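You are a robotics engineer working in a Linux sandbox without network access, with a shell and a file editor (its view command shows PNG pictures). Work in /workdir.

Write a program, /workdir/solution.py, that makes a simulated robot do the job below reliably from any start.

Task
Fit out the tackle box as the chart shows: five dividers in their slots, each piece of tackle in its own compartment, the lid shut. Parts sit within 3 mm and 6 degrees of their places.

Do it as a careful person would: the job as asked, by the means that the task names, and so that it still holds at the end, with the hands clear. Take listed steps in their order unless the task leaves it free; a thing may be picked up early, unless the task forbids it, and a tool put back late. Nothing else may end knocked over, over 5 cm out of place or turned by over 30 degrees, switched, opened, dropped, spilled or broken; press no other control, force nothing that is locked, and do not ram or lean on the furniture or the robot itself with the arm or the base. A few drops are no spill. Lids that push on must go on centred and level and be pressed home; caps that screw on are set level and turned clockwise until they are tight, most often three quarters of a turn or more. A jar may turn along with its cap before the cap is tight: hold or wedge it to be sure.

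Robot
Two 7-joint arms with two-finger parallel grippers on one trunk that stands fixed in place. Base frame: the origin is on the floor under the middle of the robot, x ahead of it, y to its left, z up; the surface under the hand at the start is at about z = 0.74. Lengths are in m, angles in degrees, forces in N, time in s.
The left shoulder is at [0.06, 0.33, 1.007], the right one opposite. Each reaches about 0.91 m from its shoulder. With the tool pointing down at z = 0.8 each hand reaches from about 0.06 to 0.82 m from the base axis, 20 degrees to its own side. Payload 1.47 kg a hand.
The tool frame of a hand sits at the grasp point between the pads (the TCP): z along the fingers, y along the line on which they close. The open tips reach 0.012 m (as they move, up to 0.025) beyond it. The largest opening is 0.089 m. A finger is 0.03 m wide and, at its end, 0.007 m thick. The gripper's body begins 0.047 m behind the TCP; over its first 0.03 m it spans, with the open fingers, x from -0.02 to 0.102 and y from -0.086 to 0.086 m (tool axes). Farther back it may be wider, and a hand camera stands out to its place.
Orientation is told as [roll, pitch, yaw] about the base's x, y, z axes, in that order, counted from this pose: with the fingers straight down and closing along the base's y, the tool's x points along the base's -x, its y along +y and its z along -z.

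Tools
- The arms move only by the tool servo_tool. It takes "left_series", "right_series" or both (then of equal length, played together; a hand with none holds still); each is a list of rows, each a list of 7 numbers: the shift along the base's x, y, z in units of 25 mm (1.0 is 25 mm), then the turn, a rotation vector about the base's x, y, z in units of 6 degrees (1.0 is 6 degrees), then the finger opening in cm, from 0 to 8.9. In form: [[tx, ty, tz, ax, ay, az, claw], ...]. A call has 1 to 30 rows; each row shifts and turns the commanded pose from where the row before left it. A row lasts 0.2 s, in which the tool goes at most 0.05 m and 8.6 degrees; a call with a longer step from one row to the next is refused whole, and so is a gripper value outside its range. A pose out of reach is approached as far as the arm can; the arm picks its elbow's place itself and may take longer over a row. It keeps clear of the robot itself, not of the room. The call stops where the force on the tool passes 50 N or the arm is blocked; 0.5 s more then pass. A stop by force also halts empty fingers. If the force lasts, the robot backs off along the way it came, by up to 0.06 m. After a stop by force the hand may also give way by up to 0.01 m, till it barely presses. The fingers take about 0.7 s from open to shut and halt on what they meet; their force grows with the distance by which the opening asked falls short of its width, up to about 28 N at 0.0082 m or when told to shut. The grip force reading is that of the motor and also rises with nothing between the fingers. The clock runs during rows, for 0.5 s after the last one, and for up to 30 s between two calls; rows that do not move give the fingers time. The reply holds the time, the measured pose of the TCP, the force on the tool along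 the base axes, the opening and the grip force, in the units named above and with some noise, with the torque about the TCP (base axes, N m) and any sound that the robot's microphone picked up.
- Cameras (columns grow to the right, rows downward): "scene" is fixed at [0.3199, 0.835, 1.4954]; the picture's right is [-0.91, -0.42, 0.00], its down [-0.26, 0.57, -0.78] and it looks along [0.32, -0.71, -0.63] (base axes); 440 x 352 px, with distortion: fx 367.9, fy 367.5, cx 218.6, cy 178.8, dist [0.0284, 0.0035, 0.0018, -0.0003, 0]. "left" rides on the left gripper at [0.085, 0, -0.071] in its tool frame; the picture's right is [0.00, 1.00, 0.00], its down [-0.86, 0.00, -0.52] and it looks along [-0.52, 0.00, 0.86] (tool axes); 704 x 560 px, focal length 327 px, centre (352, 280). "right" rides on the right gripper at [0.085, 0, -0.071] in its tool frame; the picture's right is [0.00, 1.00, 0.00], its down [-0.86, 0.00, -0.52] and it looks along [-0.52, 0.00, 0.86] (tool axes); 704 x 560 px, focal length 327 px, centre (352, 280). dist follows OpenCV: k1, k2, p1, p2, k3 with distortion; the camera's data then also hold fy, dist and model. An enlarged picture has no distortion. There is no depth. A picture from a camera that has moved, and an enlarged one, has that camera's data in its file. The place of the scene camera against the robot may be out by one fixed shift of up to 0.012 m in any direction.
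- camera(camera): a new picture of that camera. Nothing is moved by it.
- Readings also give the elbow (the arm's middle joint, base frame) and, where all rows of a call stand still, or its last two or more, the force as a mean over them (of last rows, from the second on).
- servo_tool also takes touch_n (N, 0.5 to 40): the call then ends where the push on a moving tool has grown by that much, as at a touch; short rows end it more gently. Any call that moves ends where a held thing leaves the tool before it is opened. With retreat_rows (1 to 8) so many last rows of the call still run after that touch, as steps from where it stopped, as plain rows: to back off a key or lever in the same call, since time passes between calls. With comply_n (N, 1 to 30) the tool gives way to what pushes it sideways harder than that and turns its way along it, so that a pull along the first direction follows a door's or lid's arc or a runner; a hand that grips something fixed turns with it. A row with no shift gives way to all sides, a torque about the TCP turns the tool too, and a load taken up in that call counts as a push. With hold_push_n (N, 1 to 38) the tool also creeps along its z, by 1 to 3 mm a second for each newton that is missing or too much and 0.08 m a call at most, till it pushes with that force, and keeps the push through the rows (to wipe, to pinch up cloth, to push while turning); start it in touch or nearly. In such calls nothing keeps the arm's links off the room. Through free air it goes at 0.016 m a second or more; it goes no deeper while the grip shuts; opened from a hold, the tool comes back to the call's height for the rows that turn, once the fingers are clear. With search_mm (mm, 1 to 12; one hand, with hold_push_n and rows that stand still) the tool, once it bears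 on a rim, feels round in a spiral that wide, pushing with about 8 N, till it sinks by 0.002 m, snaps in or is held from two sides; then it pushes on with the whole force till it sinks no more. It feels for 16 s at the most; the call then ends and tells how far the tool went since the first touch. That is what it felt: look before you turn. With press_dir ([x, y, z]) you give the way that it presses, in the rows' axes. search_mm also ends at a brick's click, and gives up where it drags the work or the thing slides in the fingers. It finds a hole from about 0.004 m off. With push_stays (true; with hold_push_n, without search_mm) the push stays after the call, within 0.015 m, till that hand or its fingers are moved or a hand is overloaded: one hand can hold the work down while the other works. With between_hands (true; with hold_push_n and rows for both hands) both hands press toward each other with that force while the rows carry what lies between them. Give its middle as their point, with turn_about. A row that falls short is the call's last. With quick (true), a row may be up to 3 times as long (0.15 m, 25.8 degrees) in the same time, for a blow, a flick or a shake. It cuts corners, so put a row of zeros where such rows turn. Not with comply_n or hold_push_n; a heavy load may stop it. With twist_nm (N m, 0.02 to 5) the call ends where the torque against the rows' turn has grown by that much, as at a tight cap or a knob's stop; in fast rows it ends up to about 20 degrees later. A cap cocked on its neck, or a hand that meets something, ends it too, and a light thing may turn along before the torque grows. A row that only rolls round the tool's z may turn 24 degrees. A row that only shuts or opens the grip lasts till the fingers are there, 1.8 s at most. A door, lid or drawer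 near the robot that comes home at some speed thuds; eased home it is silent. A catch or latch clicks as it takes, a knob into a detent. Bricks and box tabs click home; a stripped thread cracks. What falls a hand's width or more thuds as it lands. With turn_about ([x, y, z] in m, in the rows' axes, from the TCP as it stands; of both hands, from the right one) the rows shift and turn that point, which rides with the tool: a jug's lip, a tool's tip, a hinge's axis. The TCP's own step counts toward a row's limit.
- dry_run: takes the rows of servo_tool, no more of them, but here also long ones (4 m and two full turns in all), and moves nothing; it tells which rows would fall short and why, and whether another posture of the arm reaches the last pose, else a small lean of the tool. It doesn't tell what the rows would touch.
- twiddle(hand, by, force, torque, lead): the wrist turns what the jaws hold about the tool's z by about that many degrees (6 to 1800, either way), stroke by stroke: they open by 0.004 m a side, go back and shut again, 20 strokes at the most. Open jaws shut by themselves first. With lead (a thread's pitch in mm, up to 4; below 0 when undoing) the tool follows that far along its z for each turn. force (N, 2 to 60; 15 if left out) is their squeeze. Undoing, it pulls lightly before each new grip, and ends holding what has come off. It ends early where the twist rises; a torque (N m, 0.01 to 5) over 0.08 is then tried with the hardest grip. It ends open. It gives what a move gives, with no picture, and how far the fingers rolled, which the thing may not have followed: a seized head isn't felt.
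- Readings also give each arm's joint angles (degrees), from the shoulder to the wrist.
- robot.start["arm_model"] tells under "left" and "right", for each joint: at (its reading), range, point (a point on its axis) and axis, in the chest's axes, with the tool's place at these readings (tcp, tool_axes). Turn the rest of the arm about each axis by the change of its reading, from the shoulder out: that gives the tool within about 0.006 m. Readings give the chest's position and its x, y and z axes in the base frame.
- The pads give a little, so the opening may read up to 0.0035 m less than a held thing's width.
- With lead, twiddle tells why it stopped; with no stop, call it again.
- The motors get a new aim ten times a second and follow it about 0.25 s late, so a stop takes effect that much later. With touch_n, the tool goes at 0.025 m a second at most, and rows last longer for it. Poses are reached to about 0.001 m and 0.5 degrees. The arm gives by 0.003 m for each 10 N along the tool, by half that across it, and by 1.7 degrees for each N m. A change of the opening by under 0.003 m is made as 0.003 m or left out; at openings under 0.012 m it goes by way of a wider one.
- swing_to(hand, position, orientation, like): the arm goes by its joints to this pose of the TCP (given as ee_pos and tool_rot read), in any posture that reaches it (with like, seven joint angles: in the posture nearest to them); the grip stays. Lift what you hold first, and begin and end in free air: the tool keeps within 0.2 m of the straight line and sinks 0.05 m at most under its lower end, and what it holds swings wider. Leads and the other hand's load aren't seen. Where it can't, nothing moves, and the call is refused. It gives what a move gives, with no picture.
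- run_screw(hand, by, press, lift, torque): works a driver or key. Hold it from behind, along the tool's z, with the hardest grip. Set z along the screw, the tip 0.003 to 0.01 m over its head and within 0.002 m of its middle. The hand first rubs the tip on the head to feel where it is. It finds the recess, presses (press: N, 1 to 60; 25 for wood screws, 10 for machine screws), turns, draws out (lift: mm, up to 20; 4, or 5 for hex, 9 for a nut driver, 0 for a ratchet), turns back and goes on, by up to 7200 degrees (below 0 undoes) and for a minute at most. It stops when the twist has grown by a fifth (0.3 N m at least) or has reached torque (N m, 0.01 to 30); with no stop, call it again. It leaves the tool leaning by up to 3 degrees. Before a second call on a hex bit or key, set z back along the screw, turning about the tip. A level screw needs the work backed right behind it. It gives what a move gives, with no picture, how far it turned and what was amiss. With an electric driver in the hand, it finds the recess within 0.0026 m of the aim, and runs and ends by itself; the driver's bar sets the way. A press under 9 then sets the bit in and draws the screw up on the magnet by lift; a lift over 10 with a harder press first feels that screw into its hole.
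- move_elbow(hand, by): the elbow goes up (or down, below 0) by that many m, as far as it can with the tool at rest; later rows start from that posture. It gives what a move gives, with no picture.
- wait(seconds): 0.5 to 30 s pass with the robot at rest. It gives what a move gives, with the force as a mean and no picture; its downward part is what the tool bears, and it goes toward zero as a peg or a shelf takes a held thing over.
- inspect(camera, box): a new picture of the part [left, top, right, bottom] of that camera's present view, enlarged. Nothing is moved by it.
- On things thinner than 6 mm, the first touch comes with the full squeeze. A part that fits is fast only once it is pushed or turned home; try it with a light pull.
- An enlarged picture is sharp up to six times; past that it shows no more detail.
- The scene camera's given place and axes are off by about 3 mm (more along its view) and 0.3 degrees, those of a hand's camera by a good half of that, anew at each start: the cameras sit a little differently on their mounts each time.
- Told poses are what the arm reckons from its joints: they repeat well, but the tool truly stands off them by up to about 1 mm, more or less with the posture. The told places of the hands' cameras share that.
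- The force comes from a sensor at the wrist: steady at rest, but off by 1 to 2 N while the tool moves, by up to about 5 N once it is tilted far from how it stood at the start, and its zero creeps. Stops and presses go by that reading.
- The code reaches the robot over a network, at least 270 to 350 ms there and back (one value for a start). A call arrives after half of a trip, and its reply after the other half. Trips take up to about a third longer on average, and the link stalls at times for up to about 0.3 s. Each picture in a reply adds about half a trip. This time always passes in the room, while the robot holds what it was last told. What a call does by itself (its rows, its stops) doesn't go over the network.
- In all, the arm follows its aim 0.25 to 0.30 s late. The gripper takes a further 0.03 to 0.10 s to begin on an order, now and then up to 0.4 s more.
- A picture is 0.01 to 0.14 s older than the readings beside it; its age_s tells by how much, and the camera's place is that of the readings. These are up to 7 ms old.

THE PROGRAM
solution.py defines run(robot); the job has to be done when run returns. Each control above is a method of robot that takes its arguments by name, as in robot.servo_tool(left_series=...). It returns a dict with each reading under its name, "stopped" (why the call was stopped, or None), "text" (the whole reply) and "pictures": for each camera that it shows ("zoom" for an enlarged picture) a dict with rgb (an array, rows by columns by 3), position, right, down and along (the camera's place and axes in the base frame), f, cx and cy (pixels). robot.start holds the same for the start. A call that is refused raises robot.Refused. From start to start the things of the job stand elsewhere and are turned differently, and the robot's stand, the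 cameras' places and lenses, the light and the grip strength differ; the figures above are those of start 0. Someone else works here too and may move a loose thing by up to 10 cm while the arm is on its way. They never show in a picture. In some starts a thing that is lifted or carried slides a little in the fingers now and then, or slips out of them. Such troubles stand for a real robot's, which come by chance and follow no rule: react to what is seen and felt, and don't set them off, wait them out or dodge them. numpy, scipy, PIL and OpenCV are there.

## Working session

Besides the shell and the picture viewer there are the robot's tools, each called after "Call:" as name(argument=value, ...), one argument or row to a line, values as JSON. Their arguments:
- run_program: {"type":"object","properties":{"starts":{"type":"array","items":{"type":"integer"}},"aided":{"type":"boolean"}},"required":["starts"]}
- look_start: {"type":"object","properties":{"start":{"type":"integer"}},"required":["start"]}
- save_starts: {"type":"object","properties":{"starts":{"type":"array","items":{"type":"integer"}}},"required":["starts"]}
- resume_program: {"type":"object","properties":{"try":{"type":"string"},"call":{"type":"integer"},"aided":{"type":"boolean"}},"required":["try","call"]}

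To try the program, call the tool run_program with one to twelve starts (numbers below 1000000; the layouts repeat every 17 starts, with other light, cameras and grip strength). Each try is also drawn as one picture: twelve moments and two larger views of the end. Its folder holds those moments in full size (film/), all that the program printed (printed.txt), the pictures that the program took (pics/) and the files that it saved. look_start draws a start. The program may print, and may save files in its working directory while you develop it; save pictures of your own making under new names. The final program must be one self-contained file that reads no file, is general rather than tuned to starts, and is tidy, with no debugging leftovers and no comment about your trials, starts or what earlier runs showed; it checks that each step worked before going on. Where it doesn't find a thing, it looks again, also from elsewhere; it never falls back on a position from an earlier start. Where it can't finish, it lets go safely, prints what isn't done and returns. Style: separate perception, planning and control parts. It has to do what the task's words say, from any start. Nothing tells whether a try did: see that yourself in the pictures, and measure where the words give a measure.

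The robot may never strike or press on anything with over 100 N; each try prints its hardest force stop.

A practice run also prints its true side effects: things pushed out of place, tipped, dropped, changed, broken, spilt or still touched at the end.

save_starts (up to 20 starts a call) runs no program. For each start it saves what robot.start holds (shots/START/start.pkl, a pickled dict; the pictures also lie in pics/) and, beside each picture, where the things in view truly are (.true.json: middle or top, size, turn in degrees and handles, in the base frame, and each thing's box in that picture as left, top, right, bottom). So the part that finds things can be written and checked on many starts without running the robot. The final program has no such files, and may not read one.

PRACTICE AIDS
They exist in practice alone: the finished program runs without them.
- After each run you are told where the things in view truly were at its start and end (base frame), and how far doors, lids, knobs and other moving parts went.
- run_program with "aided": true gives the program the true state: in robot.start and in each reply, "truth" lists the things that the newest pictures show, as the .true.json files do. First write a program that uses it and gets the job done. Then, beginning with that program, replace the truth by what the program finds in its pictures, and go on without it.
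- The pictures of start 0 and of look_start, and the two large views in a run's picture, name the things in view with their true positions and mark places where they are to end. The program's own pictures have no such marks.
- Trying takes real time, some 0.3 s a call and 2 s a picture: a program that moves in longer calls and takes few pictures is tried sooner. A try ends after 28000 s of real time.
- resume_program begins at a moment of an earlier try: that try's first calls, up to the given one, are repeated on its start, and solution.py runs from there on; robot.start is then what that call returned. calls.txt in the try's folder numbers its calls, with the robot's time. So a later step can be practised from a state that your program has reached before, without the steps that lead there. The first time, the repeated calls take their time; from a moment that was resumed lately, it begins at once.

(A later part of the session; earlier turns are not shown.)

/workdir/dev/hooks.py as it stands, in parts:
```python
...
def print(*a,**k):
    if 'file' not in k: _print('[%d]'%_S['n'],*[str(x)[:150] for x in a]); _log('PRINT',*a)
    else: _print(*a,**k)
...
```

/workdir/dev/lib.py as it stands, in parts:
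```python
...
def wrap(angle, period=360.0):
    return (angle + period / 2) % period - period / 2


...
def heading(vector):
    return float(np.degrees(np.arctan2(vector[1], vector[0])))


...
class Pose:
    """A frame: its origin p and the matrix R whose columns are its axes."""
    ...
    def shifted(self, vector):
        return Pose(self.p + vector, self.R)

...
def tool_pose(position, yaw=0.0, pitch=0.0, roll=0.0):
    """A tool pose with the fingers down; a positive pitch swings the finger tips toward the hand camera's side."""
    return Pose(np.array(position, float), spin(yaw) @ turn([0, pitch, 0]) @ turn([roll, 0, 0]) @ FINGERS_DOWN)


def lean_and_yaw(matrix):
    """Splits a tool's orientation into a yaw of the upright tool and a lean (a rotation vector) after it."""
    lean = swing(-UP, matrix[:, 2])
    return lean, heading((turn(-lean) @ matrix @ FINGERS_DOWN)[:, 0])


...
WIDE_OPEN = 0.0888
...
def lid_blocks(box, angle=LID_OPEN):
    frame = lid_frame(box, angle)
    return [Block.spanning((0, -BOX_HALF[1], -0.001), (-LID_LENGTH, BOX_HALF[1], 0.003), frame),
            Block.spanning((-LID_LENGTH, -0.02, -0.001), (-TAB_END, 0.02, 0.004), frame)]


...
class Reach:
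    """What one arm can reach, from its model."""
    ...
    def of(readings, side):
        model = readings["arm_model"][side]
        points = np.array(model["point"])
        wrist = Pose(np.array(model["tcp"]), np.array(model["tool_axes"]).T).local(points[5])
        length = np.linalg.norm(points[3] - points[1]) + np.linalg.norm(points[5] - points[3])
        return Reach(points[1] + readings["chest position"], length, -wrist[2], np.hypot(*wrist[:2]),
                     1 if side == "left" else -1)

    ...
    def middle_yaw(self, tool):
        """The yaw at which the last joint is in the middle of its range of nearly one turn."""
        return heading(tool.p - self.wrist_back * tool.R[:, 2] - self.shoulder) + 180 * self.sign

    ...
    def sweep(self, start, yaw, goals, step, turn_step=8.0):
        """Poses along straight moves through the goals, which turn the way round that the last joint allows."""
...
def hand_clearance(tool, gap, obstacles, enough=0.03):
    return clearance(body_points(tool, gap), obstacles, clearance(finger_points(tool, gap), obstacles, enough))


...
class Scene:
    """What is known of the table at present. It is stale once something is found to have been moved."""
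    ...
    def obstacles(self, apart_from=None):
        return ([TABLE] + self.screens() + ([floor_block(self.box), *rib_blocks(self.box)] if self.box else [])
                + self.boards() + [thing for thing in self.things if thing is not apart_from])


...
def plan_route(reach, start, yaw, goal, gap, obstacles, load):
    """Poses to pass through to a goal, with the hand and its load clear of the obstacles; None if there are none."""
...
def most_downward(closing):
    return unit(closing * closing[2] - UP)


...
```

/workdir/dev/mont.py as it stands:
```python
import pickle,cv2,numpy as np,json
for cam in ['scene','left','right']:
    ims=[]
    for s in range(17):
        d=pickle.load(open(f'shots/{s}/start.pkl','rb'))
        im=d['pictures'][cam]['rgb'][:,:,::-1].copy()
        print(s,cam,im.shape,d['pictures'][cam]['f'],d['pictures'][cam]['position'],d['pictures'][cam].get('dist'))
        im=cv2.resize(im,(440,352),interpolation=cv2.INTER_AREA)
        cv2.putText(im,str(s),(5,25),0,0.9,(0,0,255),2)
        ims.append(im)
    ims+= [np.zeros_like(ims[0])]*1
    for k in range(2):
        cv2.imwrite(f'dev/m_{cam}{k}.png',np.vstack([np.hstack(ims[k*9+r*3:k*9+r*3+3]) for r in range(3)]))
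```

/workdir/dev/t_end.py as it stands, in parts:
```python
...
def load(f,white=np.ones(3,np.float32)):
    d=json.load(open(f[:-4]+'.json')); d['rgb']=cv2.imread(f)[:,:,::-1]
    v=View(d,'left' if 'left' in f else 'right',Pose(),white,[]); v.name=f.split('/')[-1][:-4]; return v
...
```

```bash
cd /workdir && ls runs/075_start491/pics | sed -n 1,5p; ls runs/075_start491/pics | awk -F_ '$1>=585 && $1<=612' ; cat /tmp/mont.py; cat dev/x49.py; cat dev/build.sh; sed -n 80,140p dev/hooks.py
```

```text
000_left.json
000_left.png
000_right.json
000_right.png
000_scene.json
586_right.json
586_right.png
596_right.json
596_right.png
600_right.json
600_right.png
604_right.json
604_right.png
608_right.json
608_right.png
611_right.json
611_right.png
import sys,glob,cv2,numpy as np
run,lo,hi=sys.argv[1],int(sys.argv[2]),int(sys.argv[3]); cols=int(sys.argv[4]) if len(sys.argv)>4 else 4
fs=sorted(glob.glob(f'/workdir/runs/{run}/pics/*.png'),key=lambda f:int(f.split('/')[-1].split('_')[0]))
tiles=[]
for f in fs:
    if lo<=int(f.split('/')[-1].split('_')[0])<=hi:
        im=cv2.resize(cv2.imread(f),(440,350),interpolation=cv2.INTER_AREA); cv2.putText(im,f.split('/')[-1],(3,15),0,0.5,(0,255,255),1); tiles.append(im)
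tiles=tiles[:16]
while len(tiles)%cols: tiles.append(tiles[0]*0)
cv2.imwrite('/tmp/v2.png',np.vstack([np.hstack(tiles[i:i+cols]) for i in range(0,len(tiles),cols)]))

_S['keep']=False
STEP=0.04
def _main(job):
    sc=job.scene
    job.scout.balance_colours(); job.scout.find_box(); job.scout.calibrate(job.rig.left); job.scout.read_chart(); job.scout.calibrate(job.rig.right)
    sc.seated=set(sc.chart.slots)
    for k,c in sc.chart.compartments.items():
        if k not in (FLOAT,SPOOL):
            sc.things.append(Sighting(k,compartment_rests(sc.box,c,k)[0].pose.raised(0) if k.form!='long' else k.resting(sc.box@Pose(c.middle,spin(90*c.head)),FLOOR_Z),0.8))
    job.scout.survey(job.rig.right,[FLOAT,SPOOL])
    job.attempt(job.pack,FLOAT,False)
    for cam in ('scene','right'):
        _print([(t['name'],t['centre']) for t in job.rig.call('camera',camera=cam).get('truth') or [] if 'float' in t['name']])
_pl=Hand.play
def _p(self,poses,gaps,**o):
    a=self.pose; r=_pl(self,poses,gaps,**o)
    if self.load is not None: _print('play',len(poses),_t(a),'->',_t(self.pose),self.gap,r and r[:200])
    return r
Hand.play=_p
def _verdict(job): pass
#!/bin/bash
# build.sh [extra files]: library -> dev/lib.py ; library + extra -> solution.py
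cd /workdir; cat src/*.py > dev/lib.py
if [ "$1" == "lib" ]; then exit; fi
cat src/*.py "$@" > solution.py
        except (ValueError,cv2.error): _print(_tb.format_exc()[-700:]); raise
    return _att(self,g,*a)
Job.attempt=_a
def _verdict(job):
    T={}
    for cam in ('scene','left','right'):
        for t in job.rig.call('camera',camera=cam).get('truth') or []: T[t['name'],str(t['centre'])]=t
    T=list(T.values()); b=[t for t in T if t['name']=='tackle box']
    if not b: return
    box=level_pose(*b[0]['centre'][:2],RIM_Z,b[0]['yaw']+90); out=[]
    for k,c in job.scene.chart.compartments.items():
        for t in T:
            if _KEY[k.name] in t['name']:
                d=(box.local(t['centre'])-c.middle)*1000; out.append('%s %.0f,%.0f,%.0f%s t%d'%(k.name[:3],d[0],d[1],d[2]+33-1000*k.half[2],' y%d'%wrap(t['yaw']+180-box.yaw-90) if k.form=='long' else '',t['tilt']))
    _print('END',' | '.join(out),'lid',[t['now'] for t in T if 'lid' in t['name']])
def _main(job): job.do()
def run(robot):
    job=_S['job']=Job(robot)
    try:
        _main(job)
    except (Exception,KeyboardInterrupt): _print(_tb.format_exc()[-900:])
    finally:
        if job.scene.chart: _verdict(job)
        job.finish()
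        _print('calls',_S['n'],'t',job.rig.readings['t'],'real %.0f'%(_tm.time()-_S['t0']))
```

```bash
cd /workdir && python3 /tmp/mont.py 075_start491 578 625 3 && cat > /tmp/pk.py <<'E'
import pickle,sys,numpy as np
sys.path.insert(0,'/workdir/dev')
from lib import *
for n in sys.argv[2:]:
    d=pickle.load(open(f'/workdir/runs/{sys.argv[1]}/v{n}.pkl','rb'))
    t=Pose(*d['tool']); print(n,d['side'],'tool',t.p.round(3),lean_and_yaw(t.R),'box',d['box'][0].round(3),round(heading(d['box'][1][:,0]),1),[ (x['name'],x.get('now')) for x in d['truth'] or [] if 'lid' in x['name']],[ (x['name'],x['centre'],x['yaw']) for x in d['truth'] or [] if 'float' in x['name']])
E
python3 /tmp/pk.py 075_start491 585 588 591 598 600 602 604 606 610
```

```text
585 right tool [ 0.737 -0.264  0.836] (array([31.75486935, -9.77709098,  0.        ]), 48.74067698070861) box [ 0.628 -0.041  0.776] -20.6 [('tackle box lid', 125.0)] [('white float', [0.759, -0.209, 0.75], 17.0)]
588 right tool [ 0.755 -0.271  0.841] (array([33.03413237,  0.84253926, -0.        ]), 116.14767877788483) box [ 0.628 -0.041  0.776] -20.6 [('tackle box lid', 125.0)] [('white float', [0.759, -0.209, 0.75], 17.0)]
591 right tool [ 0.772 -0.255  0.831] (array([ 32.61728075, -29.30951347,   0.        ]), -178.06058138467046) box [ 0.628 -0.041  0.776] -20.6 [('tackle box lid', 125.0)] [('white float', [0.759, -0.209, 0.75], 17.0)]
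598 right tool [ 0.361 -0.14   1.   ] (array([ 0.0550994 , -0.35631965,  0.        ]), -24.899476399496507) box [ 0.628 -0.041  0.776] -20.6 [('tackle box lid', -0.0)] [('white float', [0.751, -0.196, 0.748], 15.0)]
600 right tool [ 0.359 -0.4    1.001] (array([ 0.21051791,  0.45352201, -0.        ]), -24.9) box [ 0.628 -0.041  0.776] -20.6 [] [('white float', [0.751, -0.196, 0.748], 15.0)]
602 right tool [ 0.601 -0.4    1.   ] (array([-0.09055688,  0.04241994,  0.        ]), -25.099999999999998) box [ 0.628 -0.041  0.776] -20.6 [('tackle box lid', -0.0)] [('white float', [0.751, -0.196, 0.748], 15.0)]
604 right tool [ 0.579 -0.199  1.   ] (array([-0.17539686, -0.13869355,  0.        ]), -25.100174533146724) box [ 0.628 -0.041  0.776] -20.6 [('tackle box lid', -0.0)] [('white float', [0.751, -0.196, 0.748], 15.0)]
606 right tool [ 0.62  -0.28   1.001] (array([ -1.82110344, -14.89035474,   0.        ]), -6.226330525789879) box [ 0.628 -0.041  0.776] -20.6 [('tackle box lid', -0.0)] [('white float', [0.751, -0.196, 0.748], 15.0)]
610 right tool [ 0.744 -0.25   0.836] (array([29.69974088,  0.15645885, -0.        ]), 90.1265145258192) box [ 0.628 -0.041  0.776] -20.6 [('tackle box lid', -0.0)] [('white float', [0.751, -0.196, 0.748], 15.0)]
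```

View /tmp/v2.png

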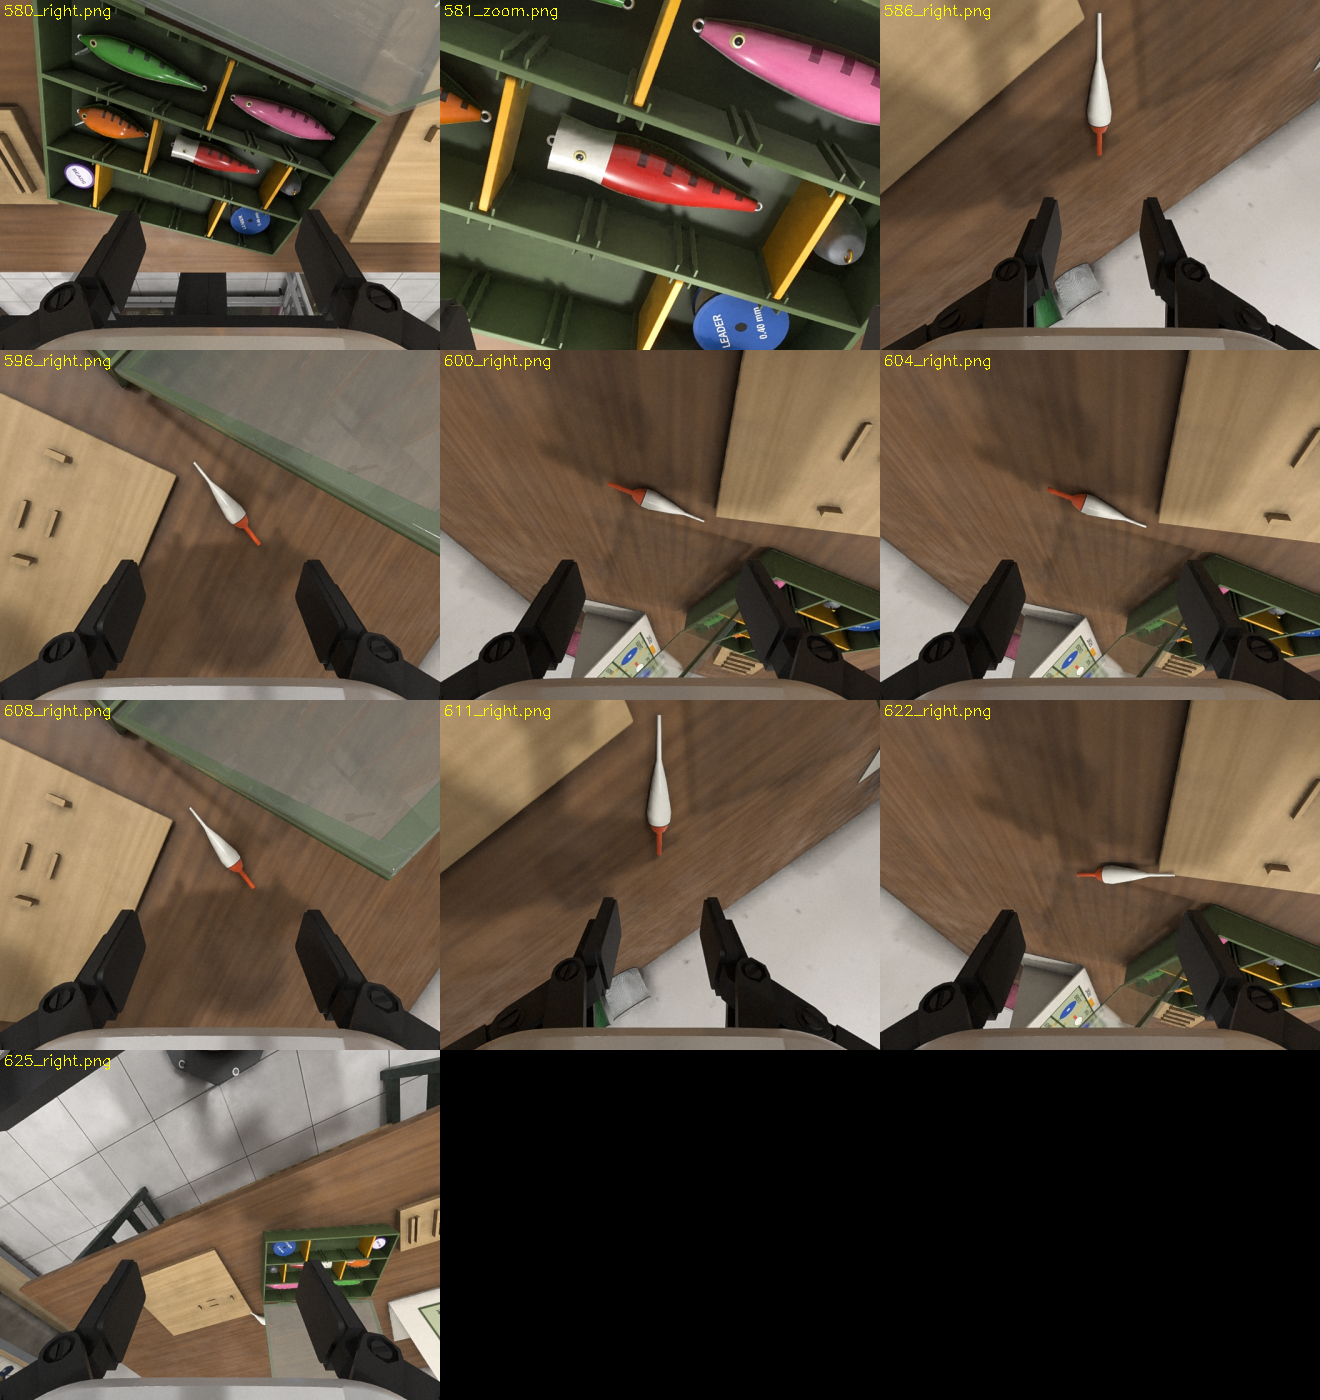

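```bash
cd /workdir && dev/build.sh lib && cat > /tmp/rt.py <<'E'
import pickle,sys,numpy as np,glob
sys.path.insert(0,'/workdir/dev')
from lib import *
d=pickle.load(open('/workdir/runs/075_start491/v591.pkl','rb'))
st=pickle.load(open(sorted(glob.glob('/workdir/shots/*/start.pkl'))[0],'rb'))
reach=Reach.of(st,'right')
t=Pose(*d['tool']); way=most_downward(t.R[:,1])
sc=Scene(box=Pose(*d['box']),board=Pose(*d['board']),rack=Pose(*d['rack']))
for up in (0.015,0.025,0.035,0.055):
    start=t.shifted((0.065-up)*way); goal=tool_pose([0.36,-0.14,1.0],-25)
    obs=sc.obstacles()
    yaw=lean_and_yaw(start.R)[1]; mid=reach.middle_yaw(start); yaw=mid+wrap(yaw-mid)
    r=plan_route(reach,start,yaw,goal,WIDE_OPEN,obs,None)
    print(up,'room start',hand_clearance(start,WIDE_OPEN,obs,0.02),'route',r and [p.p.round(3) for p in r])
    if r: print('  lid clearance',[round(1000*hand_clearance(p,WIDE_OPEN,lid_blocks(sc.box),0.05)) for p in reach.sweep(start,yaw,r,0.02,12)])
E
python3 /tmp/rt.py
```

```text
0.015 room start -0.0019820069641520105 route [array([ 0.36, -0.14,  1.  ])]
  lid clearance [-2, -2, -2, 12, 28, 33, 29, 35, 48, 50, 50, 50, 50, 50, 50, 50, 50, 50, 50, 50, 50, 50, 50, 50]
0.025 room start -0.001879253926597005 route [array([ 0.36, -0.14,  1.  ])]
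  lid clearance [-2, -2, -2, 14, 33, 35, 33, 39, 50, 50, 50, 50, 50, 50, 50, 50, 50, 50, 50, 50, 50, 50, 50, 50]
0.035 room start -0.0012496086762643355 route [array([ 0.36, -0.14,  1.  ])]
  lid clearance [-2, -2, -2, 16, 37, 38, 36, 42, 50, 50, 50, 50, 50, 50, 50, 50, 50, 50, 50, 50, 50, 50, 50, 50]
0.055 room start 0.0017431117517973799 route [array([ 0.682, -0.26 ,  0.822]), array([ 0.36, -0.14,  1.  ]), array([ 0.36, -0.14,  1.  ])]
  lid clearance [7, 7, 6, 13, 23, 37, 50, 50, 50, 50, 50, 50, 50, 50, 50, 50, 50, 50, 50, 50, 50, 50, 50, 50, 50, 50]
```

```bash
cd /workdir && awk -F'[][ ]' '$2>=545 && $2<=640' runs/075_start489/log.txt | cut -c1-220; sed -n 570,586p runs/075_start489/calls.txt; tail -5 runs/075_start489/printed.txt
```

```text
[547 1039s] choose leader spool 4s right 515,-335,783 y-76 l10 open 60/42.0 -> 554,7,778 y-8 l14 drop 0 shift 0
[547 1039s] PICK leader spool tip in thing -4,0,0 closing [-0.  1. -0.] along [ 0.36 -0.   -0.93] w 42.0 inbox False z 757
[549 1042s] confirm True m0.91 err -1,-0,-1 yaw 0 tilt 30/33
[554 1053s] picked gap 0.0422
[558 1056s] in_hand True err 1,1,-0 yaw 0 tilt 7/9 moved 0.0mm 0.0deg gap 0.0422
[559 1061s]   reply ["stopped in row 10 (right hand): the force on the tool changed by as much as was asked; the commanded pose now lies on the row's 
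[559 1061s] let go 552,6,787 y-9 l15 drop 9 F [2.2, 0.6, 1.3]
[560 1063s]    grip 0.0422 ask 0.0444 -> 0.0448
[561 1065s]    lifted F [0.4, 0.2, 0.4]
[570 1079s] inspect True leader spool m0.87 err -1,1,-1 yaw 0 tilt 44/49 OFF -3,0 y-91 [564, 569]
[570 1079s] choose leader spool 1s None
[573 1093s] choose leader spool 3s right 551,2,800 y176 l24 open 47/42.0 -> 471,164,771 y172 l19 drop 0 shift 0
[573 1093s] PICK leader spool tip in thing 21,-0,0 closing [-0.  1.  0.] along [-0.33 -0.   -0.94] w 42.0 inbox True z 764
[575 1097s] confirm True m0.88 err -1,1,-1 yaw 0 tilt 44/49
[580 1109s] picked gap 0.0385
[581 1111s]   reply ['stopped in row 9 (right hand): the held thing left the tool; the commanded pose is now the measured one']
[581 1111s]   not held: gap 0.0 want 0.0385
[581 1111s] PRINT Setback: the leader spool slipped out.
[581 1111s]   not held: gap 0.0 want 0.0385
[581 1111s]   not held: gap 0.0 want 0.0385
[594 1133s] inspect False leader spool m0.00 err 967,-910,731 yaw 0 tilt 25/90  []
[605 1153s] survey right False  board 613,-211,746 rack 623,317,746
[621 1188s] survey left False  board 613,-211,746 rack 625,318,746
[635 1220s] survey right True  board 613,-211,746 rack 625,318,746
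570 1080.9 s inspect
571 1089.4 s servo_tool
572 1092.6 s servo_tool
573 1093.0 s dry_run
574 1097.1 s servo_tool
575 1097.6 s camera
576 1100.4 s servo_tool
577 1102.9 s servo_tool
578 1105.0 s servo_tool
579 1106.6 s servo_tool
580 1108.7 s servo_tool
581 1111.4 s servo_tool
582 1111.8 s dry_run
583 1113.2 s servo_tool
584 1113.6 s camera
585 1114.2 s dry_run
586 1117.5 s servo_tool
[763] Setback: the leader spool wasn't found.
[817] Setback: the leader spool wasn't found.
END min 1,-0,1 y0 t0 | pen -1,-1,1 y0 t0 | cra 1,-0,1 y-1 t0 | pop -1,2,1 y1 t0 | sin 0,0,0 t0 | bea 0,2,1 t0 | flo -0,1,0 y1 t19 | lea -1209,735,-730 t90 lid [125.0]
[828] Not done: the leader spool; the lid.
calls 828 t 1695.4 real 981
```

View /workdir/runs/075_start489/film.png

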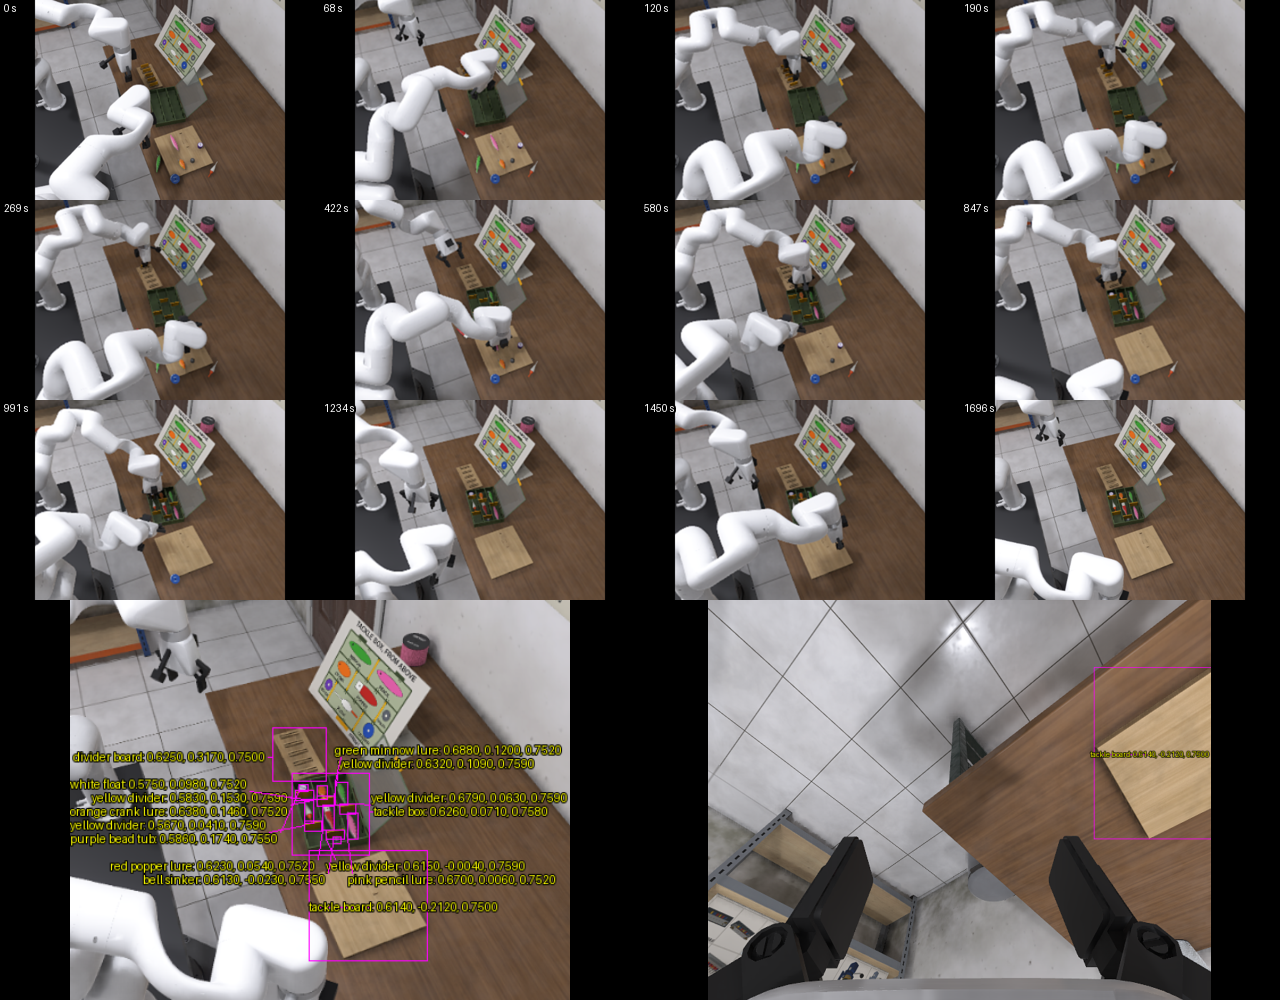

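```bash
cd /workdir && cat > /tmp/vm.py <<'E'
import pickle,sys,numpy as np,cv2
tiles=[]
for n in sys.argv[2:]:
    d=pickle.load(open(f'/workdir/runs/{sys.argv[1]}/v{int(n):03d}.pkl','rb'))
    im=cv2.resize(d['pic']['rgb'][...,::-1].copy(),(528,420),interpolation=cv2.INTER_AREA); cv2.putText(im,n,(3,18),0,0.6,(0,255,255),1); tiles.append(im)
cols=3 if len(tiles)!=4 else 2
while len(tiles)%cols: tiles.append(tiles[0]*0)
cv2.imwrite('/tmp/v2.png',np.vstack([np.hstack(tiles[i:i+cols]) for i in range(0,len(tiles),cols)]))
E
ls runs/075_start489/v5[4-8]*.pkl; python3 /tmp/vm.py 075_start489 557 558 564 569 570 575; grep -h -A14 "choose leader spool" runs/07[1-5]*/log.txt 2>/dev/null | grep -E "choose leader|let go|reply|inspect True leader|picked" | cut -c1-170 | head -90
```

```text
runs/075_start489/v542.pkl
runs/075_start489/v549.pkl
runs/075_start489/v556.pkl
runs/075_start489/v557.pkl
runs/075_start489/v558.pkl
runs/075_start489/v564.pkl
runs/075_start489/v565.pkl
runs/075_start489/v569.pkl
runs/075_start489/v570.pkl
runs/075_start489/v575.pkl
runs/075_start489/v584.pkl
runs/075_start489/v587.pkl
[493 856s] choose leader spool 3s right 600,-176,774 y45 l24 open 60/42.0 -> 414,-79,780 y-4 l31 drop 0 shift 0
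[501 879s] picked gap 0.0416
[507 895s]   reply ["stopped in row 7 (right hand): the force on the tool changed by as much as was asked; the commanded pose now lies on the row's l
[513 902s]   reply ["stopped in row 7 (right hand): the force on the tool changed by as much as was asked; the commanded pose now lies on the row's l
[519 908s]   reply ["stopped in row 7 (right hand): the force on the tool changed by as much as was asked; the commanded pose now lies on the row's l
[525 915s]   reply ["stopped in row 7 (right hand): the force on the tool changed by as much as was asked; the commanded pose now lies on the row's l
[528 920s]   reply ["stopped in row 6 (right hand): the force on the tool changed by as much as was asked; the commanded pose now lies on the row's l
[528 920s] let go 342,0,777 y-4 l24 drop 0 F [-0.3, -0.3, 0.5]
[537 930s] choose leader spool 1s right 341,1,770 y-30 l0 open 60/42.0 -> 417,-79,774 y-3 l0 drop 0 shift 0
[544 945s] picked gap 0.0419
[549 951s] let go 416,-79,774 y-3 l1 drop 0 F [0.0, 0.0, 1.2]
[560 968s] inspect True leader spool m0.86 err -0,1,-0 yaw 0 tilt 0/0 OFF -0,0 y-85 [554, 559]
[411 753s] choose leader spool 1s right 738,-415,779 y163 l1 open 60/42.0 -> 561,-74,777 y177 l25 drop 3 shift 0
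[418 769s] picked gap 0.042
[423 776s]   reply ["stopped in row 7 (right hand): the force on the tool changed by as much as was asked; the commanded pose now lies on the row's l
[429 783s] let go 560,-73,778 y177 l25 drop 4 F [0.0, 0.1, 0.2]
[439 794s] inspect True leader spool m0.84 err -1,-0,-0 yaw 0 tilt 0/0 OFF 1,-1 y-89 [434, 438]
[391 726s] choose leader spool 1s right 624,-426,770 y105 l0 open 60/42.0 -> 509,-55,774 y-3 l0 drop 0 shift 0
[398 740s] picked gap 0.0416
[404 754s] let go 509,-55,774 y-3 l0 drop -0 F [0.8, -0.5, 0.8]
[414 765s] inspect True leader spool m0.87 err -0,-0,-0 yaw 0 tilt 0/0 OFF -1,0 y-88 [409, 413]
[424 791s] picked gap 0.024
[425 798s]   reply ["right hand out of reach, approached as far as the arm can: row 21 (row 21: the arm would meet the robot's body; short by 0.006 m
[547 1039s] choose leader spool 4s right 515,-335,783 y-76 l10 open 60/42.0 -> 554,7,778 y-8 l14 drop 0 shift 0
[554 1053s] picked gap 0.0422
[559 1061s]   reply ["stopped in row 10 (right hand): the force on the tool changed by as much as was asked; the commanded pose now lies on the row's 
[559 1061s] let go 552,6,787 y-9 l15 drop 9 F [2.2, 0.6, 1.3]
[570 1079s] inspect True leader spool m0.87 err -1,1,-1 yaw 0 tilt 44/49 OFF -3,0 y-91 [564, 569]
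[570 1079s] choose leader spool 1s None
[573 1093s] choose leader spool 3s right 551,2,800 y176 l24 open 47/42.0 -> 471,164,771 y172 l19 drop 0 shift 0
[580 1109s] picked gap 0.0385
[581 1111s]   reply ['stopped in row 9 (right hand): the held thing left the tool; the commanded pose is now the measured one']
[440 858s] choose leader spool 1s right 691,-153,770 y90 l0 open 60/42.0 -> 491,-61,774 y6 l0 drop 0 shift 0
[447 873s] picked gap 0.042
[453 889s] let go 491,-62,774 y6 l0 drop -0 F [-0.1, -0.8, 2.1]
[464 906s] inspect True leader spool m0.88 err 0,-1,-0 yaw 0 tilt 0/0 OFF -0,-1 y-100 [458, 463]
[461 876s] choose leader spool 5s right 530,-335,782 y-165 l0 open 60/42.0 -> 552,-93,774 y-21 l0 drop 0 shift 0
[468 892s] picked gap 0.042
[473 902s] let go 551,-93,774 y-21 l0 drop 0 F [-0.3, 0.6, 1.0]
[484 919s] inspect True leader spool m0.87 err 1,-1,-0 yaw 0 tilt 0/0 OFF -0,-0 y-69 [478, 483]
[496 943s]   reply ["stopped in row 8 (right hand): the force on the tool changed by as much as was asked; the commanded pose now lies on the row's l
[473 818s] choose leader spool 1s right 459,-374,782 y-135 l0 open 60/42.0 -> 537,-113,774 y-179 l0 drop 0 shift 0
[480 833s] picked gap 0.0414
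[485 840s] let go 537,-113,774 y-179 l0 drop 1 F [0.5, 0.1, 1.0]
[495 851s] inspect True leader spool m0.86 err 1,1,-0 yaw 0 tilt 0/0 OFF -1,-0 y-88 [490, 494]
[449 767s] choose leader spool 1s right 680,-417,784 y-180 l8 open 60/42.0 -> 522,-97,782 y180 l18 drop 5 shift 0
[456 785s] picked gap 0.042
[461 792s] let go 522,-99,787 y180 l18 drop 9 F [0.1, -1.1, -0.3]
[471 803s] inspect True leader spool m0.88 err -0,-0,-0 yaw 0 tilt 0/0 OFF 2,-1 y-86 [466, 470]
[477 816s]   reply ["stopped in row 8 (right hand): the force on the tool changed by as much as was asked; the commanded pose now lies on the row's l
[487 826s] inspect True leader spool m0.89 err -0,-0,-0 yaw 0 tilt 0/0 OFF -0,-2 y-91 [482, 486]
[425 798s] choose leader spool 0s right 598,-442,770 y105 l0 open 60/42.0 -> 463,-68,774 y4 l0 drop 0 shift 0
[432 812s] picked gap 0.042
[433 814s]   reply ['stopped in row 10 (right hand): the held thing left the tool; the commanded pose is now the measured one']
[439 821s] inspect True leader spool m0.91 err 0,0,0 yaw 0 tilt 0/0  [436, 439]
[440 821s] choose leader spool 1s right 574,-368,782 y-135 l0 open 60/42.0 -> 463,-68,774 y4 l0 drop 0 shift 0
[447 836s] picked gap 0.0417
[448 839s]   reply ['stopped in row 13 (right hand): the held thing left the tool; the commanded pose is now the measured one']
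[455 852s] inspect True leader spool m0.91 err 0,-0,0 yaw 0 tilt 0/0  [451, 455]
[456 852s] choose leader spool 1s right 513,-204,782 y165 l0 open 60/42.0 -> 463,-68,774 y4 l0 drop 0 shift 0
[463 868s] picked gap 0.042
[468 879s] let go 463,-67,774 y4 l0 drop 0 F [1.0, -0.3, 0.7]
[478 890s] inspect True leader spool m0.89 err 0,0,-0 yaw 0 tilt 0/0 OFF -0,0 y-95 [473, 477]
[429 796s] choose leader spool 1s right 644,-416,779 y180 l8 open 60/42.0 -> 475,-162,775 y-178 l10 drop 0 shift 0
[436 812s] picked gap 0.0419
[441 821s]   reply ["stopped in row 11 (right hand): the force on the tool changed by as much as was asked; the commanded pose now lies on the row's 
[441 821s] let go 473,-162,777 y-178 l10 drop 1 F [0.2, -0.4, 0.6]
[451 832s] inspect True leader spool m0.87 err 0,-1,-0 yaw 0 tilt 0/0 OFF -0,-0 y-92 [446, 450]
```

View /tmp/v2.png

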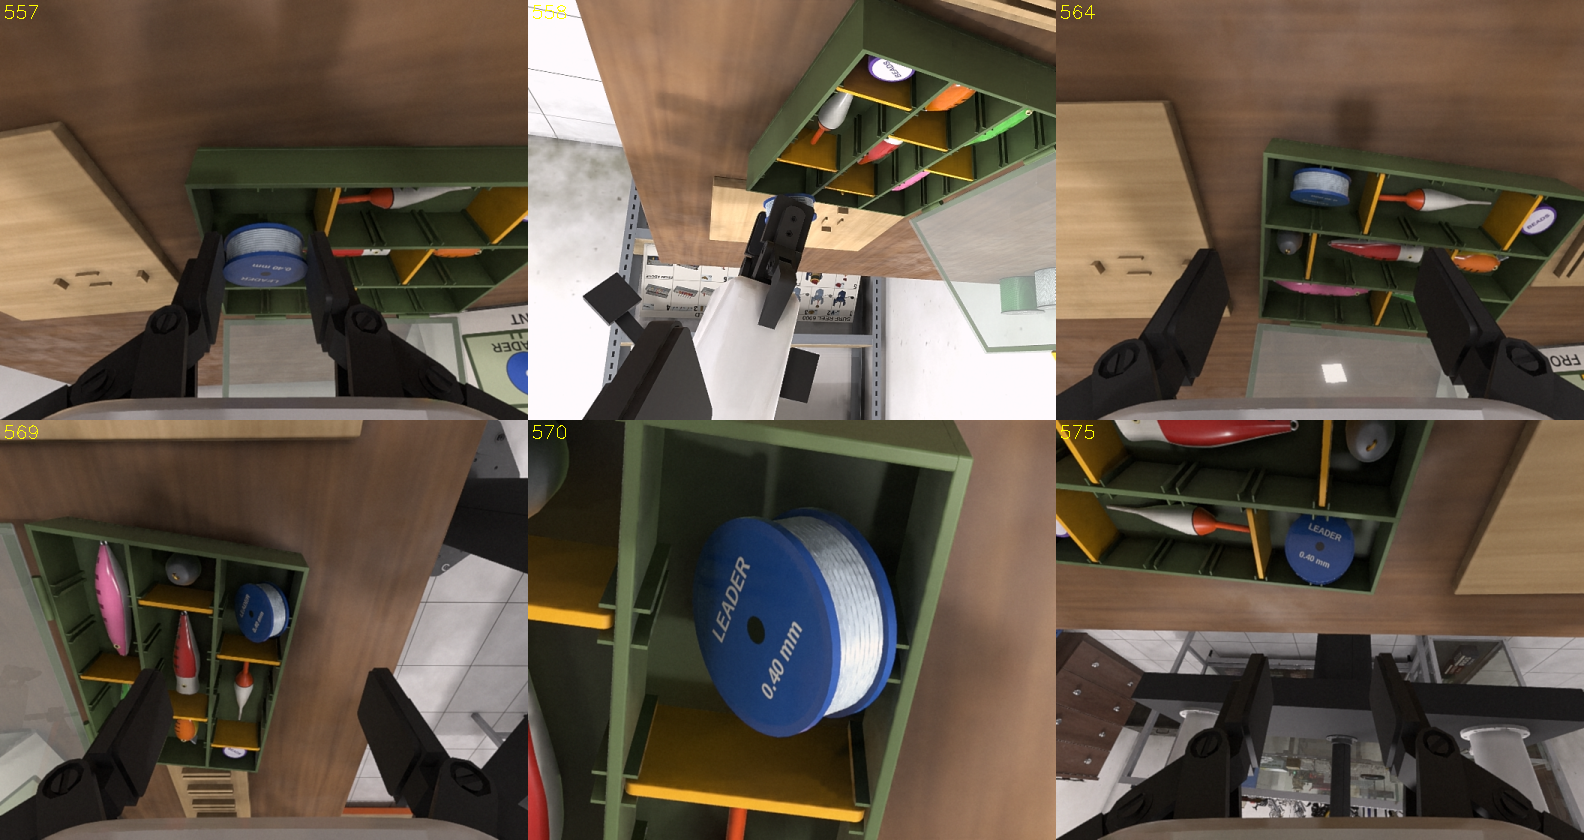

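```bash
cd /workdir && for f in runs/075*/log.txt; do grep -B9 -E "missed the|slipped out|blocked at" $f | grep -E "PICK|confirm|PRINT Setback|picked|not held|choose .* (left|right)" | uniq | awk -v f=$f '{print substr(f,15,3), $0}' | grep -v "divider" | cut -c1-200; done | head -90
```

```text
489 [360 661s] choose sinker 1s right 632,-281,783 y165 l0 open 40/22.3 -> 614,-22,784 y82 l0 drop 10 shift 0
489 [360 661s] PICK sinker tip in thing -0,0,-6 closing [-0.  1.  0.] along [-0.  0. -1.] w 22.3 inbox False z 764
489 [362 668s] confirm True m0.84 err -0,-0,1 yaw 0 tilt 0/0
489 [366 677s]   not held: gap 0.0 want 0.0223
489 [368 680s] PRINT Setback: the fingers missed the sinker.
489 [573 1093s] choose leader spool 3s right 551,2,800 y176 l24 open 47/42.0 -> 471,164,771 y172 l19 drop 0 shift 0
489 [573 1093s] PICK leader spool tip in thing 21,-0,0 closing [-0.  1.  0.] along [-0.33 -0.   -0.94] w 42.0 inbox True z 764
489 [575 1097s] confirm True m0.88 err -1,1,-1 yaw 0 tilt 44/49
489 [580 1109s] picked gap 0.0385
489 [581 1111s]   not held: gap 0.0 want 0.0385
489 [581 1111s] PRINT Setback: the leader spool slipped out.
491 [344 641s] choose sinker 4s right 633,-406,783 y165 l0 open 40/22.3 -> 596,-129,784 y69 l0 drop 10 shift 0
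491 [344 641s] PICK sinker tip in thing 0,-0,-6 closing [ 0.  1. -0.] along [ 0.  0. -1.] w 22.3 inbox False z 764
491 [346 643s] confirm True m0.90 err 0,-0,1 yaw 0 tilt 0/0
491 [350 651s]   not held: gap 0.0 want 0.0223
491 [352 654s] PRINT Setback: the fingers missed the sinker.
491 [534 1015s] choose float 3s right 786,-255,776 y-31 l38 open 22/17.4 -> 485,-4,778 y-112 l29 drop 0 shift 0
491 [534 1015s] PICK float tip in thing -29,3,5 closing [-0.   -0.87  0.5 ] along [-0.27 -0.48 -0.83] w 17.4 inbox False z 748
491 [536 1023s] confirm True m0.81 err -3,1,-0 yaw 0 tilt 7/19
491 [540 1031s]   not held: gap 0.0 want 0.0174
491 [542 1034s] PRINT Setback: the fingers missed the float.
491 [550 1048s] PRINT Setback: no way to take the float was found.
491 [558 1072s] choose float 3s right 789,-247,776 y-29 l38 open 22/17.4 -> 485,-4,778 y-112 l29 drop 0 shift 0
491 [558 1072s] PICK float tip in thing -29,3,5 closing [-0.   -0.87  0.5 ] along [-0.27 -0.48 -0.83] w 17.4 inbox False z 748
491 [560 1078s] confirm True m0.84 err -0,-0,-0 yaw -0 tilt 7/54
491 [564 1086s]   not held: gap 0.0 want 0.0174
491 [566 1089s] PRINT Setback: the fingers missed the float.
491 [589 1151s] choose float 2s right 766,-223,776 y-178 l44 open 22/17.3 -> 469,-62,779 y62 l37 drop 0 shift 0
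491 [589 1151s] PICK float tip in thing -19,5,9 closing [ 0.    0.87 -0.5 ] along [-0.62 -0.39 -0.68] w 17.3 inbox False z 750
491 [591 1158s] confirm True m0.84 err -1,-0,-0 yaw -3 tilt 3/19
491 [596 1168s]   not held: gap 0.0 want 0.0147
491 [596 1168s] PRINT Setback: the float slipped out.
491 [815 1659s] confirm True m0.37 err -22,48,25 yaw 88 tilt 2/0
491 [819 1667s]   not held: gap 0.0 want 0.0030
491 [831 1692s] confirm True m0.36 err -22,52,22 yaw 90 tilt 3/0
491 [835 1700s]   not held: gap 0.0 want 0.0030
491 [858 1740s] confirm True m0.55 err -21,48,16 yaw -90 tilt 14/0
491 [862 1748s]   not held: gap 0.0 want 0.0030
491 [902 1820s] confirm False m0.77 err -19,46,19 yaw -85 tilt 160/0
491 [911 1835s] confirm True m0.24 err -21,49,6 yaw 86 tilt 153/0
491 [943 1889s] confirm True m0.57 err -19,46,18 yaw -90 tilt 13/0
491 [947 1897s]   not held: gap 0.0 want 0.0030
491 [972 1954s] confirm True m0.48 err -19,46,18 yaw 82 tilt 0/0
491 [976 1962s]   not held: gap 0.0 want 0.0030
491 [987 1980s] confirm True m0.43 err -19,49,18 yaw -79 tilt 0/0
491 [991 1988s]   not held: gap 0.0 want 0.0030
495 [425 798s] choose leader spool 0s right 598,-442,770 y105 l0 open 60/42.0 -> 463,-68,774 y4 l0 drop 0 shift 0
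495 [425 798s] PICK leader spool tip in thing -0,-0,-2 closing [0. 1. 0.] along [-0.  0. -1.] w 42.0 inbox False z 748
495 [427 801s] confirm True m0.92 err 0,-0,0 yaw 0 tilt 0/0
495 [432 812s] picked gap 0.042
495 [433 814s]   not held: gap 0.0 want 0.0420
495 [433 814s] PRINT Setback: the leader spool slipped out.
495 [433 814s]   not held: gap 0.0 want 0.0420
495 [440 821s] choose leader spool 1s right 574,-368,782 y-135 l0 open 60/42.0 -> 463,-68,774 y4 l0 drop 0 shift 0
495 [440 821s] PICK leader spool tip in thing -0,0,-2 closing [-0.  1.  0.] along [-0. -0. -1.] w 42.0 inbox False z 760
495 [442 825s] confirm True m0.93 err 0,0,0 yaw 0 tilt 0/0
495 [447 836s] picked gap 0.0417
495 [448 839s]   not held: gap 0.0 want 0.0417
495 [448 839s] PRINT Setback: the leader spool slipped out.
```

```bash
cd /workdir && sed -n 378,396p solution.py; for f in runs/07[234]*/printed.txt; do echo "$(echo $f | cut -c6-17) $(grep -h Setback $f | sed 's/.*Setback: //' | tr '\n' ' ' | cut -c1-330)"; done
```

```text
              Hold(0.003, 0.016, 1, 12), Hold(0.0026, 0.019, 1, 14), Hold(0.0022, 0.022, 1, 16)),
             coloured=0.18, mark=-0.026, pitch=7.0)
SINKER = Kind("sinker", "round", (drum({-11.5: 9, -3: 11.15, 1: 10.4, 6: 8, 11: 3.5}),),
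              ((0, 360), (0, 0.17), (0.1, 0.62)), (Hold(0.0058),), coloured=0.4)
SINKER_EYELET = 0.015 * UP
TUB = Kind("bead tub", "round", (drum({-11: 12, 5.5: 12}), drum({5.5: 13, 11: 13})), ((240, 290), (0.3, 1), (0.08, 1)),
           (Hold(-0.0062, cost=1), Hold(0.002)), coloured=0.2)
SPOOL = Kind("leader spool", "round", (drum({-8: 21, 8: 21}),), ((200, 235), (0.35, 1), (0.1, 1)), (Hold(0.002),),
             coloured=0.15)
SNUG = (SINKER, CRANK)  # The fingers that hold these fill a lane from wall to wall.
LURES = (MINNOW, PENCIL, CRANK, POPPER)
TACKLE = (*LURES, SINKER, TUB, FLOAT, SPOOL)

DIVIDER = Kind("divider", "plate", (slab(50, 3, 31),), ((30, 50), (0.54, 1), (0.18, 1)), (Hold(0.001),), mottled=False,
               shades=(((35, 55), (0.425, 1), (0.66, 1)), ((30, 50), (0.7, 1), (0.08, 1)),
                       ((50, 62), (0.36, 1), (0.78, 1))))
SHINING_EDGE = ((36, 66), (0.12, 1), (0.6, 1))
DIVIDER_COUNT = 5
DRAWING_HALF = np.array([0.1125, 0.16])
072_start456 
072_start457 the divider slipped out. the divider slipped out. 
072_start458 
072_start459 the divider slipped out. 
072_start460 the divider slipped out. 
072_start461 
072_start462 the divider didn't go in. the divider slipped out. 
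072_start463 the divider didn't go in. 
072_start467 
072_start472 
073_start456 
073_start457 
073_start458 
073_start459 
073_start460 
073_start461 
073_start462 
073_start463 
073_start467 
073_start472 
074_start476 the divider slipped out. the divider slipped out. 
074_start477 the divider slipped out. the fingers missed the crank. the popper slipped out. the fingers missed the popper. the popper slipped out. the fingers missed the popper. the fingers missed the popper. 
074_start478 the divider slipped out. the minnow slipped out. the fingers missed the crank. the leader spool slipped out. the leader spool slipped out. 
074_start479 
074_start480 
074_start481 the divider slipped out. the divider slipped out. the divider has moved. the fingers missed the divider. the divider slipped out. the divider slipped out. the fingers missed the sinker. the bead tub slipped out. 
074_start482 the divider slipped out. the divider can't be put down as it sits in the fingers. the pencil slipped out. the popper slipped out. 
074_start483 the divider slipped out. the minnow slipped out. the pencil slipped out. the pencil slipped out. the fingers missed the crank. the fingers missed the crank. the minnow slipped out. 
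074_start484 the bead tub slipped out. the bead tub has moved. 
074_start485 
```

```bash
cd /workdir && awk -F'[][ ]' '$2>=360 && $2<=395' runs/075_start489/log.txt | cut -c1-200; awk -F'[][ ]' '$2>=344 && $2<=380' runs/075_start491/log.txt | cut -c1-200; sed -n 360,369p runs/075_start489/calls.txt;  for s in 477 478 481 483; do echo == $s; cat runs/074_start$s/printed.txt | cut -c1-100; ls runs/074_start$s | head; done
```

```text
[360 661s] choose sinker 1s right 632,-281,783 y165 l0 open 40/22.3 -> 614,-22,784 y82 l0 drop 10 shift 0
[360 661s] PICK sinker tip in thing -0,0,-6 closing [-0.  1.  0.] along [-0.  0. -1.] w 22.3 inbox False z 764
[362 668s] confirm True m0.84 err -0,-0,1 yaw 0 tilt 0/0
[366 677s]   not held: gap 0.0 want 0.0223
[368 680s] PRINT Setback: the fingers missed the sinker.
[374 686s] inspect True sinker m0.79 err -1,0,1 yaw 0 tilt 0/0  [371, 374]
[375 686s] choose sinker 2s right 592,-227,783 y-120 l0 open 40/22.3 -> 614,-22,784 y82 l0 drop 10 shift 0
[375 686s] PICK sinker tip in thing 0,-0,-6 closing [ 0.  1. -0.] along [ 0. -0. -1.] w 22.3 inbox False z 764
[377 695s] confirm True m0.83 err -1,0,1 yaw 0 tilt 0/0
[382 705s] picked gap 0.0226
[388 713s] in_hand True err -0,0,1 yaw 0 tilt 0/0 moved 0.0mm 0.0deg gap 0.0226
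[389 717s] let go 614,-22,784 y82 l0 drop 10 F [0.5, 0.4, -0.9]
[390 719s]    grip 0.0226 ask 0.0248 -> 0.0241
[391 721s]    grip 0.0241 ask 0.0212 -> 0.0215
[392 723s]    lifted F [0.5, 0.2, -0.4]
[344 641s] choose sinker 4s right 633,-406,783 y165 l0 open 40/22.3 -> 596,-129,784 y69 l0 drop 10 shift 0
[344 641s] PICK sinker tip in thing 0,-0,-6 closing [ 0.  1. -0.] along [ 0.  0. -1.] w 22.3 inbox False z 764
[346 643s] confirm True m0.90 err 0,-0,1 yaw 0 tilt 0/0
[350 651s]   not held: gap 0.0 want 0.0223
[352 654s] PRINT Setback: the fingers missed the sinker.
[358 661s] inspect True sinker m0.90 err 0,-0,0 yaw 0 tilt 0/0  [355, 358]
[359 661s] choose sinker 1s right 698,-405,783 y165 l0 open 40/22.3 -> 596,-129,784 y69 l0 drop 10 shift 0
[359 661s] PICK sinker tip in thing -0,-0,-6 closing [0. 1. 0.] along [-0. -0. -1.] w 22.3 inbox False z 763
[361 666s] confirm True m0.90 err 0,-0,0 yaw 0 tilt 0/0
[366 676s] picked gap 0.0225
[372 681s] in_hand True err 0,-1,-1 yaw 0 tilt 0/0 moved 0.0mm 0.0deg gap 0.0225
[373 686s] let go 596,-129,785 y69 l0 drop 10 F [-0.3, 0.1, -0.1]
[374 687s]    grip 0.0225 ask 0.0248 -> 0.0231
[375 689s]    grip 0.0231 ask 0.0212 -> 0.0212
[376 691s]    lifted F [-0.2, 0.4, 0.6]
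360 664.6 s dry_run
361 668.5 s servo_tool
362 668.9 s camera
363 670.6 s servo_tool
364 673.0 s servo_tool
365 675.1 s servo_tool
366 676.6 s servo_tool
367 678.2 s servo_tool
368 679.7 s servo_tool
369 680.1 s dry_run
== 477
Setback: the divider slipped out.
Setback: the fingers missed the crank.
Setback: the popper slipped out.
Setback: the fingers missed the popper.
Setback: the popper slipped out.
Setback: the fingers missed the popper.
Setback: the fingers missed the popper.
The tackle box is fitted out and shut.
calls.txt
film
film.png
pics
printed.txt
solution.py
== 478
Setback: the divider slipped out.
Setback: the minnow slipped out.
Setback: the fingers missed the crank.
Setback: the leader spool slipped out.
Setback: the leader spool slipped out.
The tackle box is fitted out and shut.
calls.txt
film
film.png
pics
printed.txt
solution.py
== 481
Setback: the divider slipped out.
Setback: the divider slipped out.
Setback: the divider has moved.
Setback: the fingers missed the divider.
Setback: the divider slipped out.
Setback: the divider slipped out.
Setback: the fingers missed the sinker.
Setback: the bead tub slipped out.
The tackle box is fitted out and shut.
calls.txt
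film
film.png
pics
printed.txt
solution.py
== 483
Setback: the divider slipped out.
Setback: the minnow slipped out.
Setback: the pencil slipped out.
Setback: the pencil slipped out.
Setback: the fingers missed the crank.
Setback: the fingers missed the crank.
Setback: the minnow slipped out.
The tackle box is fitted out and shut.
calls.txt
film
film.png
pics
printed.txt
solution.py
```

```bash
cd /workdir && ls -t dev | head -60; ls shots | wc -l; nproc; grep -l plan_transfers dev/*.py | grep -v -E "lib|final|sol" | head; grep -h "heard" runs/07[1-5]*/log.txt | sed 's/.*heard/heard/' | sort | uniq -c
```

```text
lib.py
x51.py
r074.txt
final_f.py
x50.py
x49.py
x48.py
x47.py
t_tu2.py
x46.py
t_si5.py
t_si4.py
t_si3.py
t_si2.py
si.pkl
t_si.py
r064.txt
final_e.py
x45.py
r059.txt
final_d.py
r058.txt
final_c.py
zi.py
x44.py
x43.py
x42.py
zh.py
zg.py
zf.py
ze.py
zd.py
x41.py
meas2.py
t_off.py
meas.py
r053.txt
final_b.py
t_seq.py
jb.py
t_end2.py
t_end.py
r052.txt
final_a.py
a.png
t_a.py
x40.py
t_lab.py
fh.pkl
t_fh2.py
t_fh.py
x39.py
t_cf.py
x38.py
mkres.py
x37.py
t_lid3.py
t_tub.py
b.png
t_lid2.py
117
2
dev/t_flat.py
dev/t_plan.py
dev/t_stray.py
dev/u10.py
dev/zg.py
dev/zh.py
      9 heard: click']
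```

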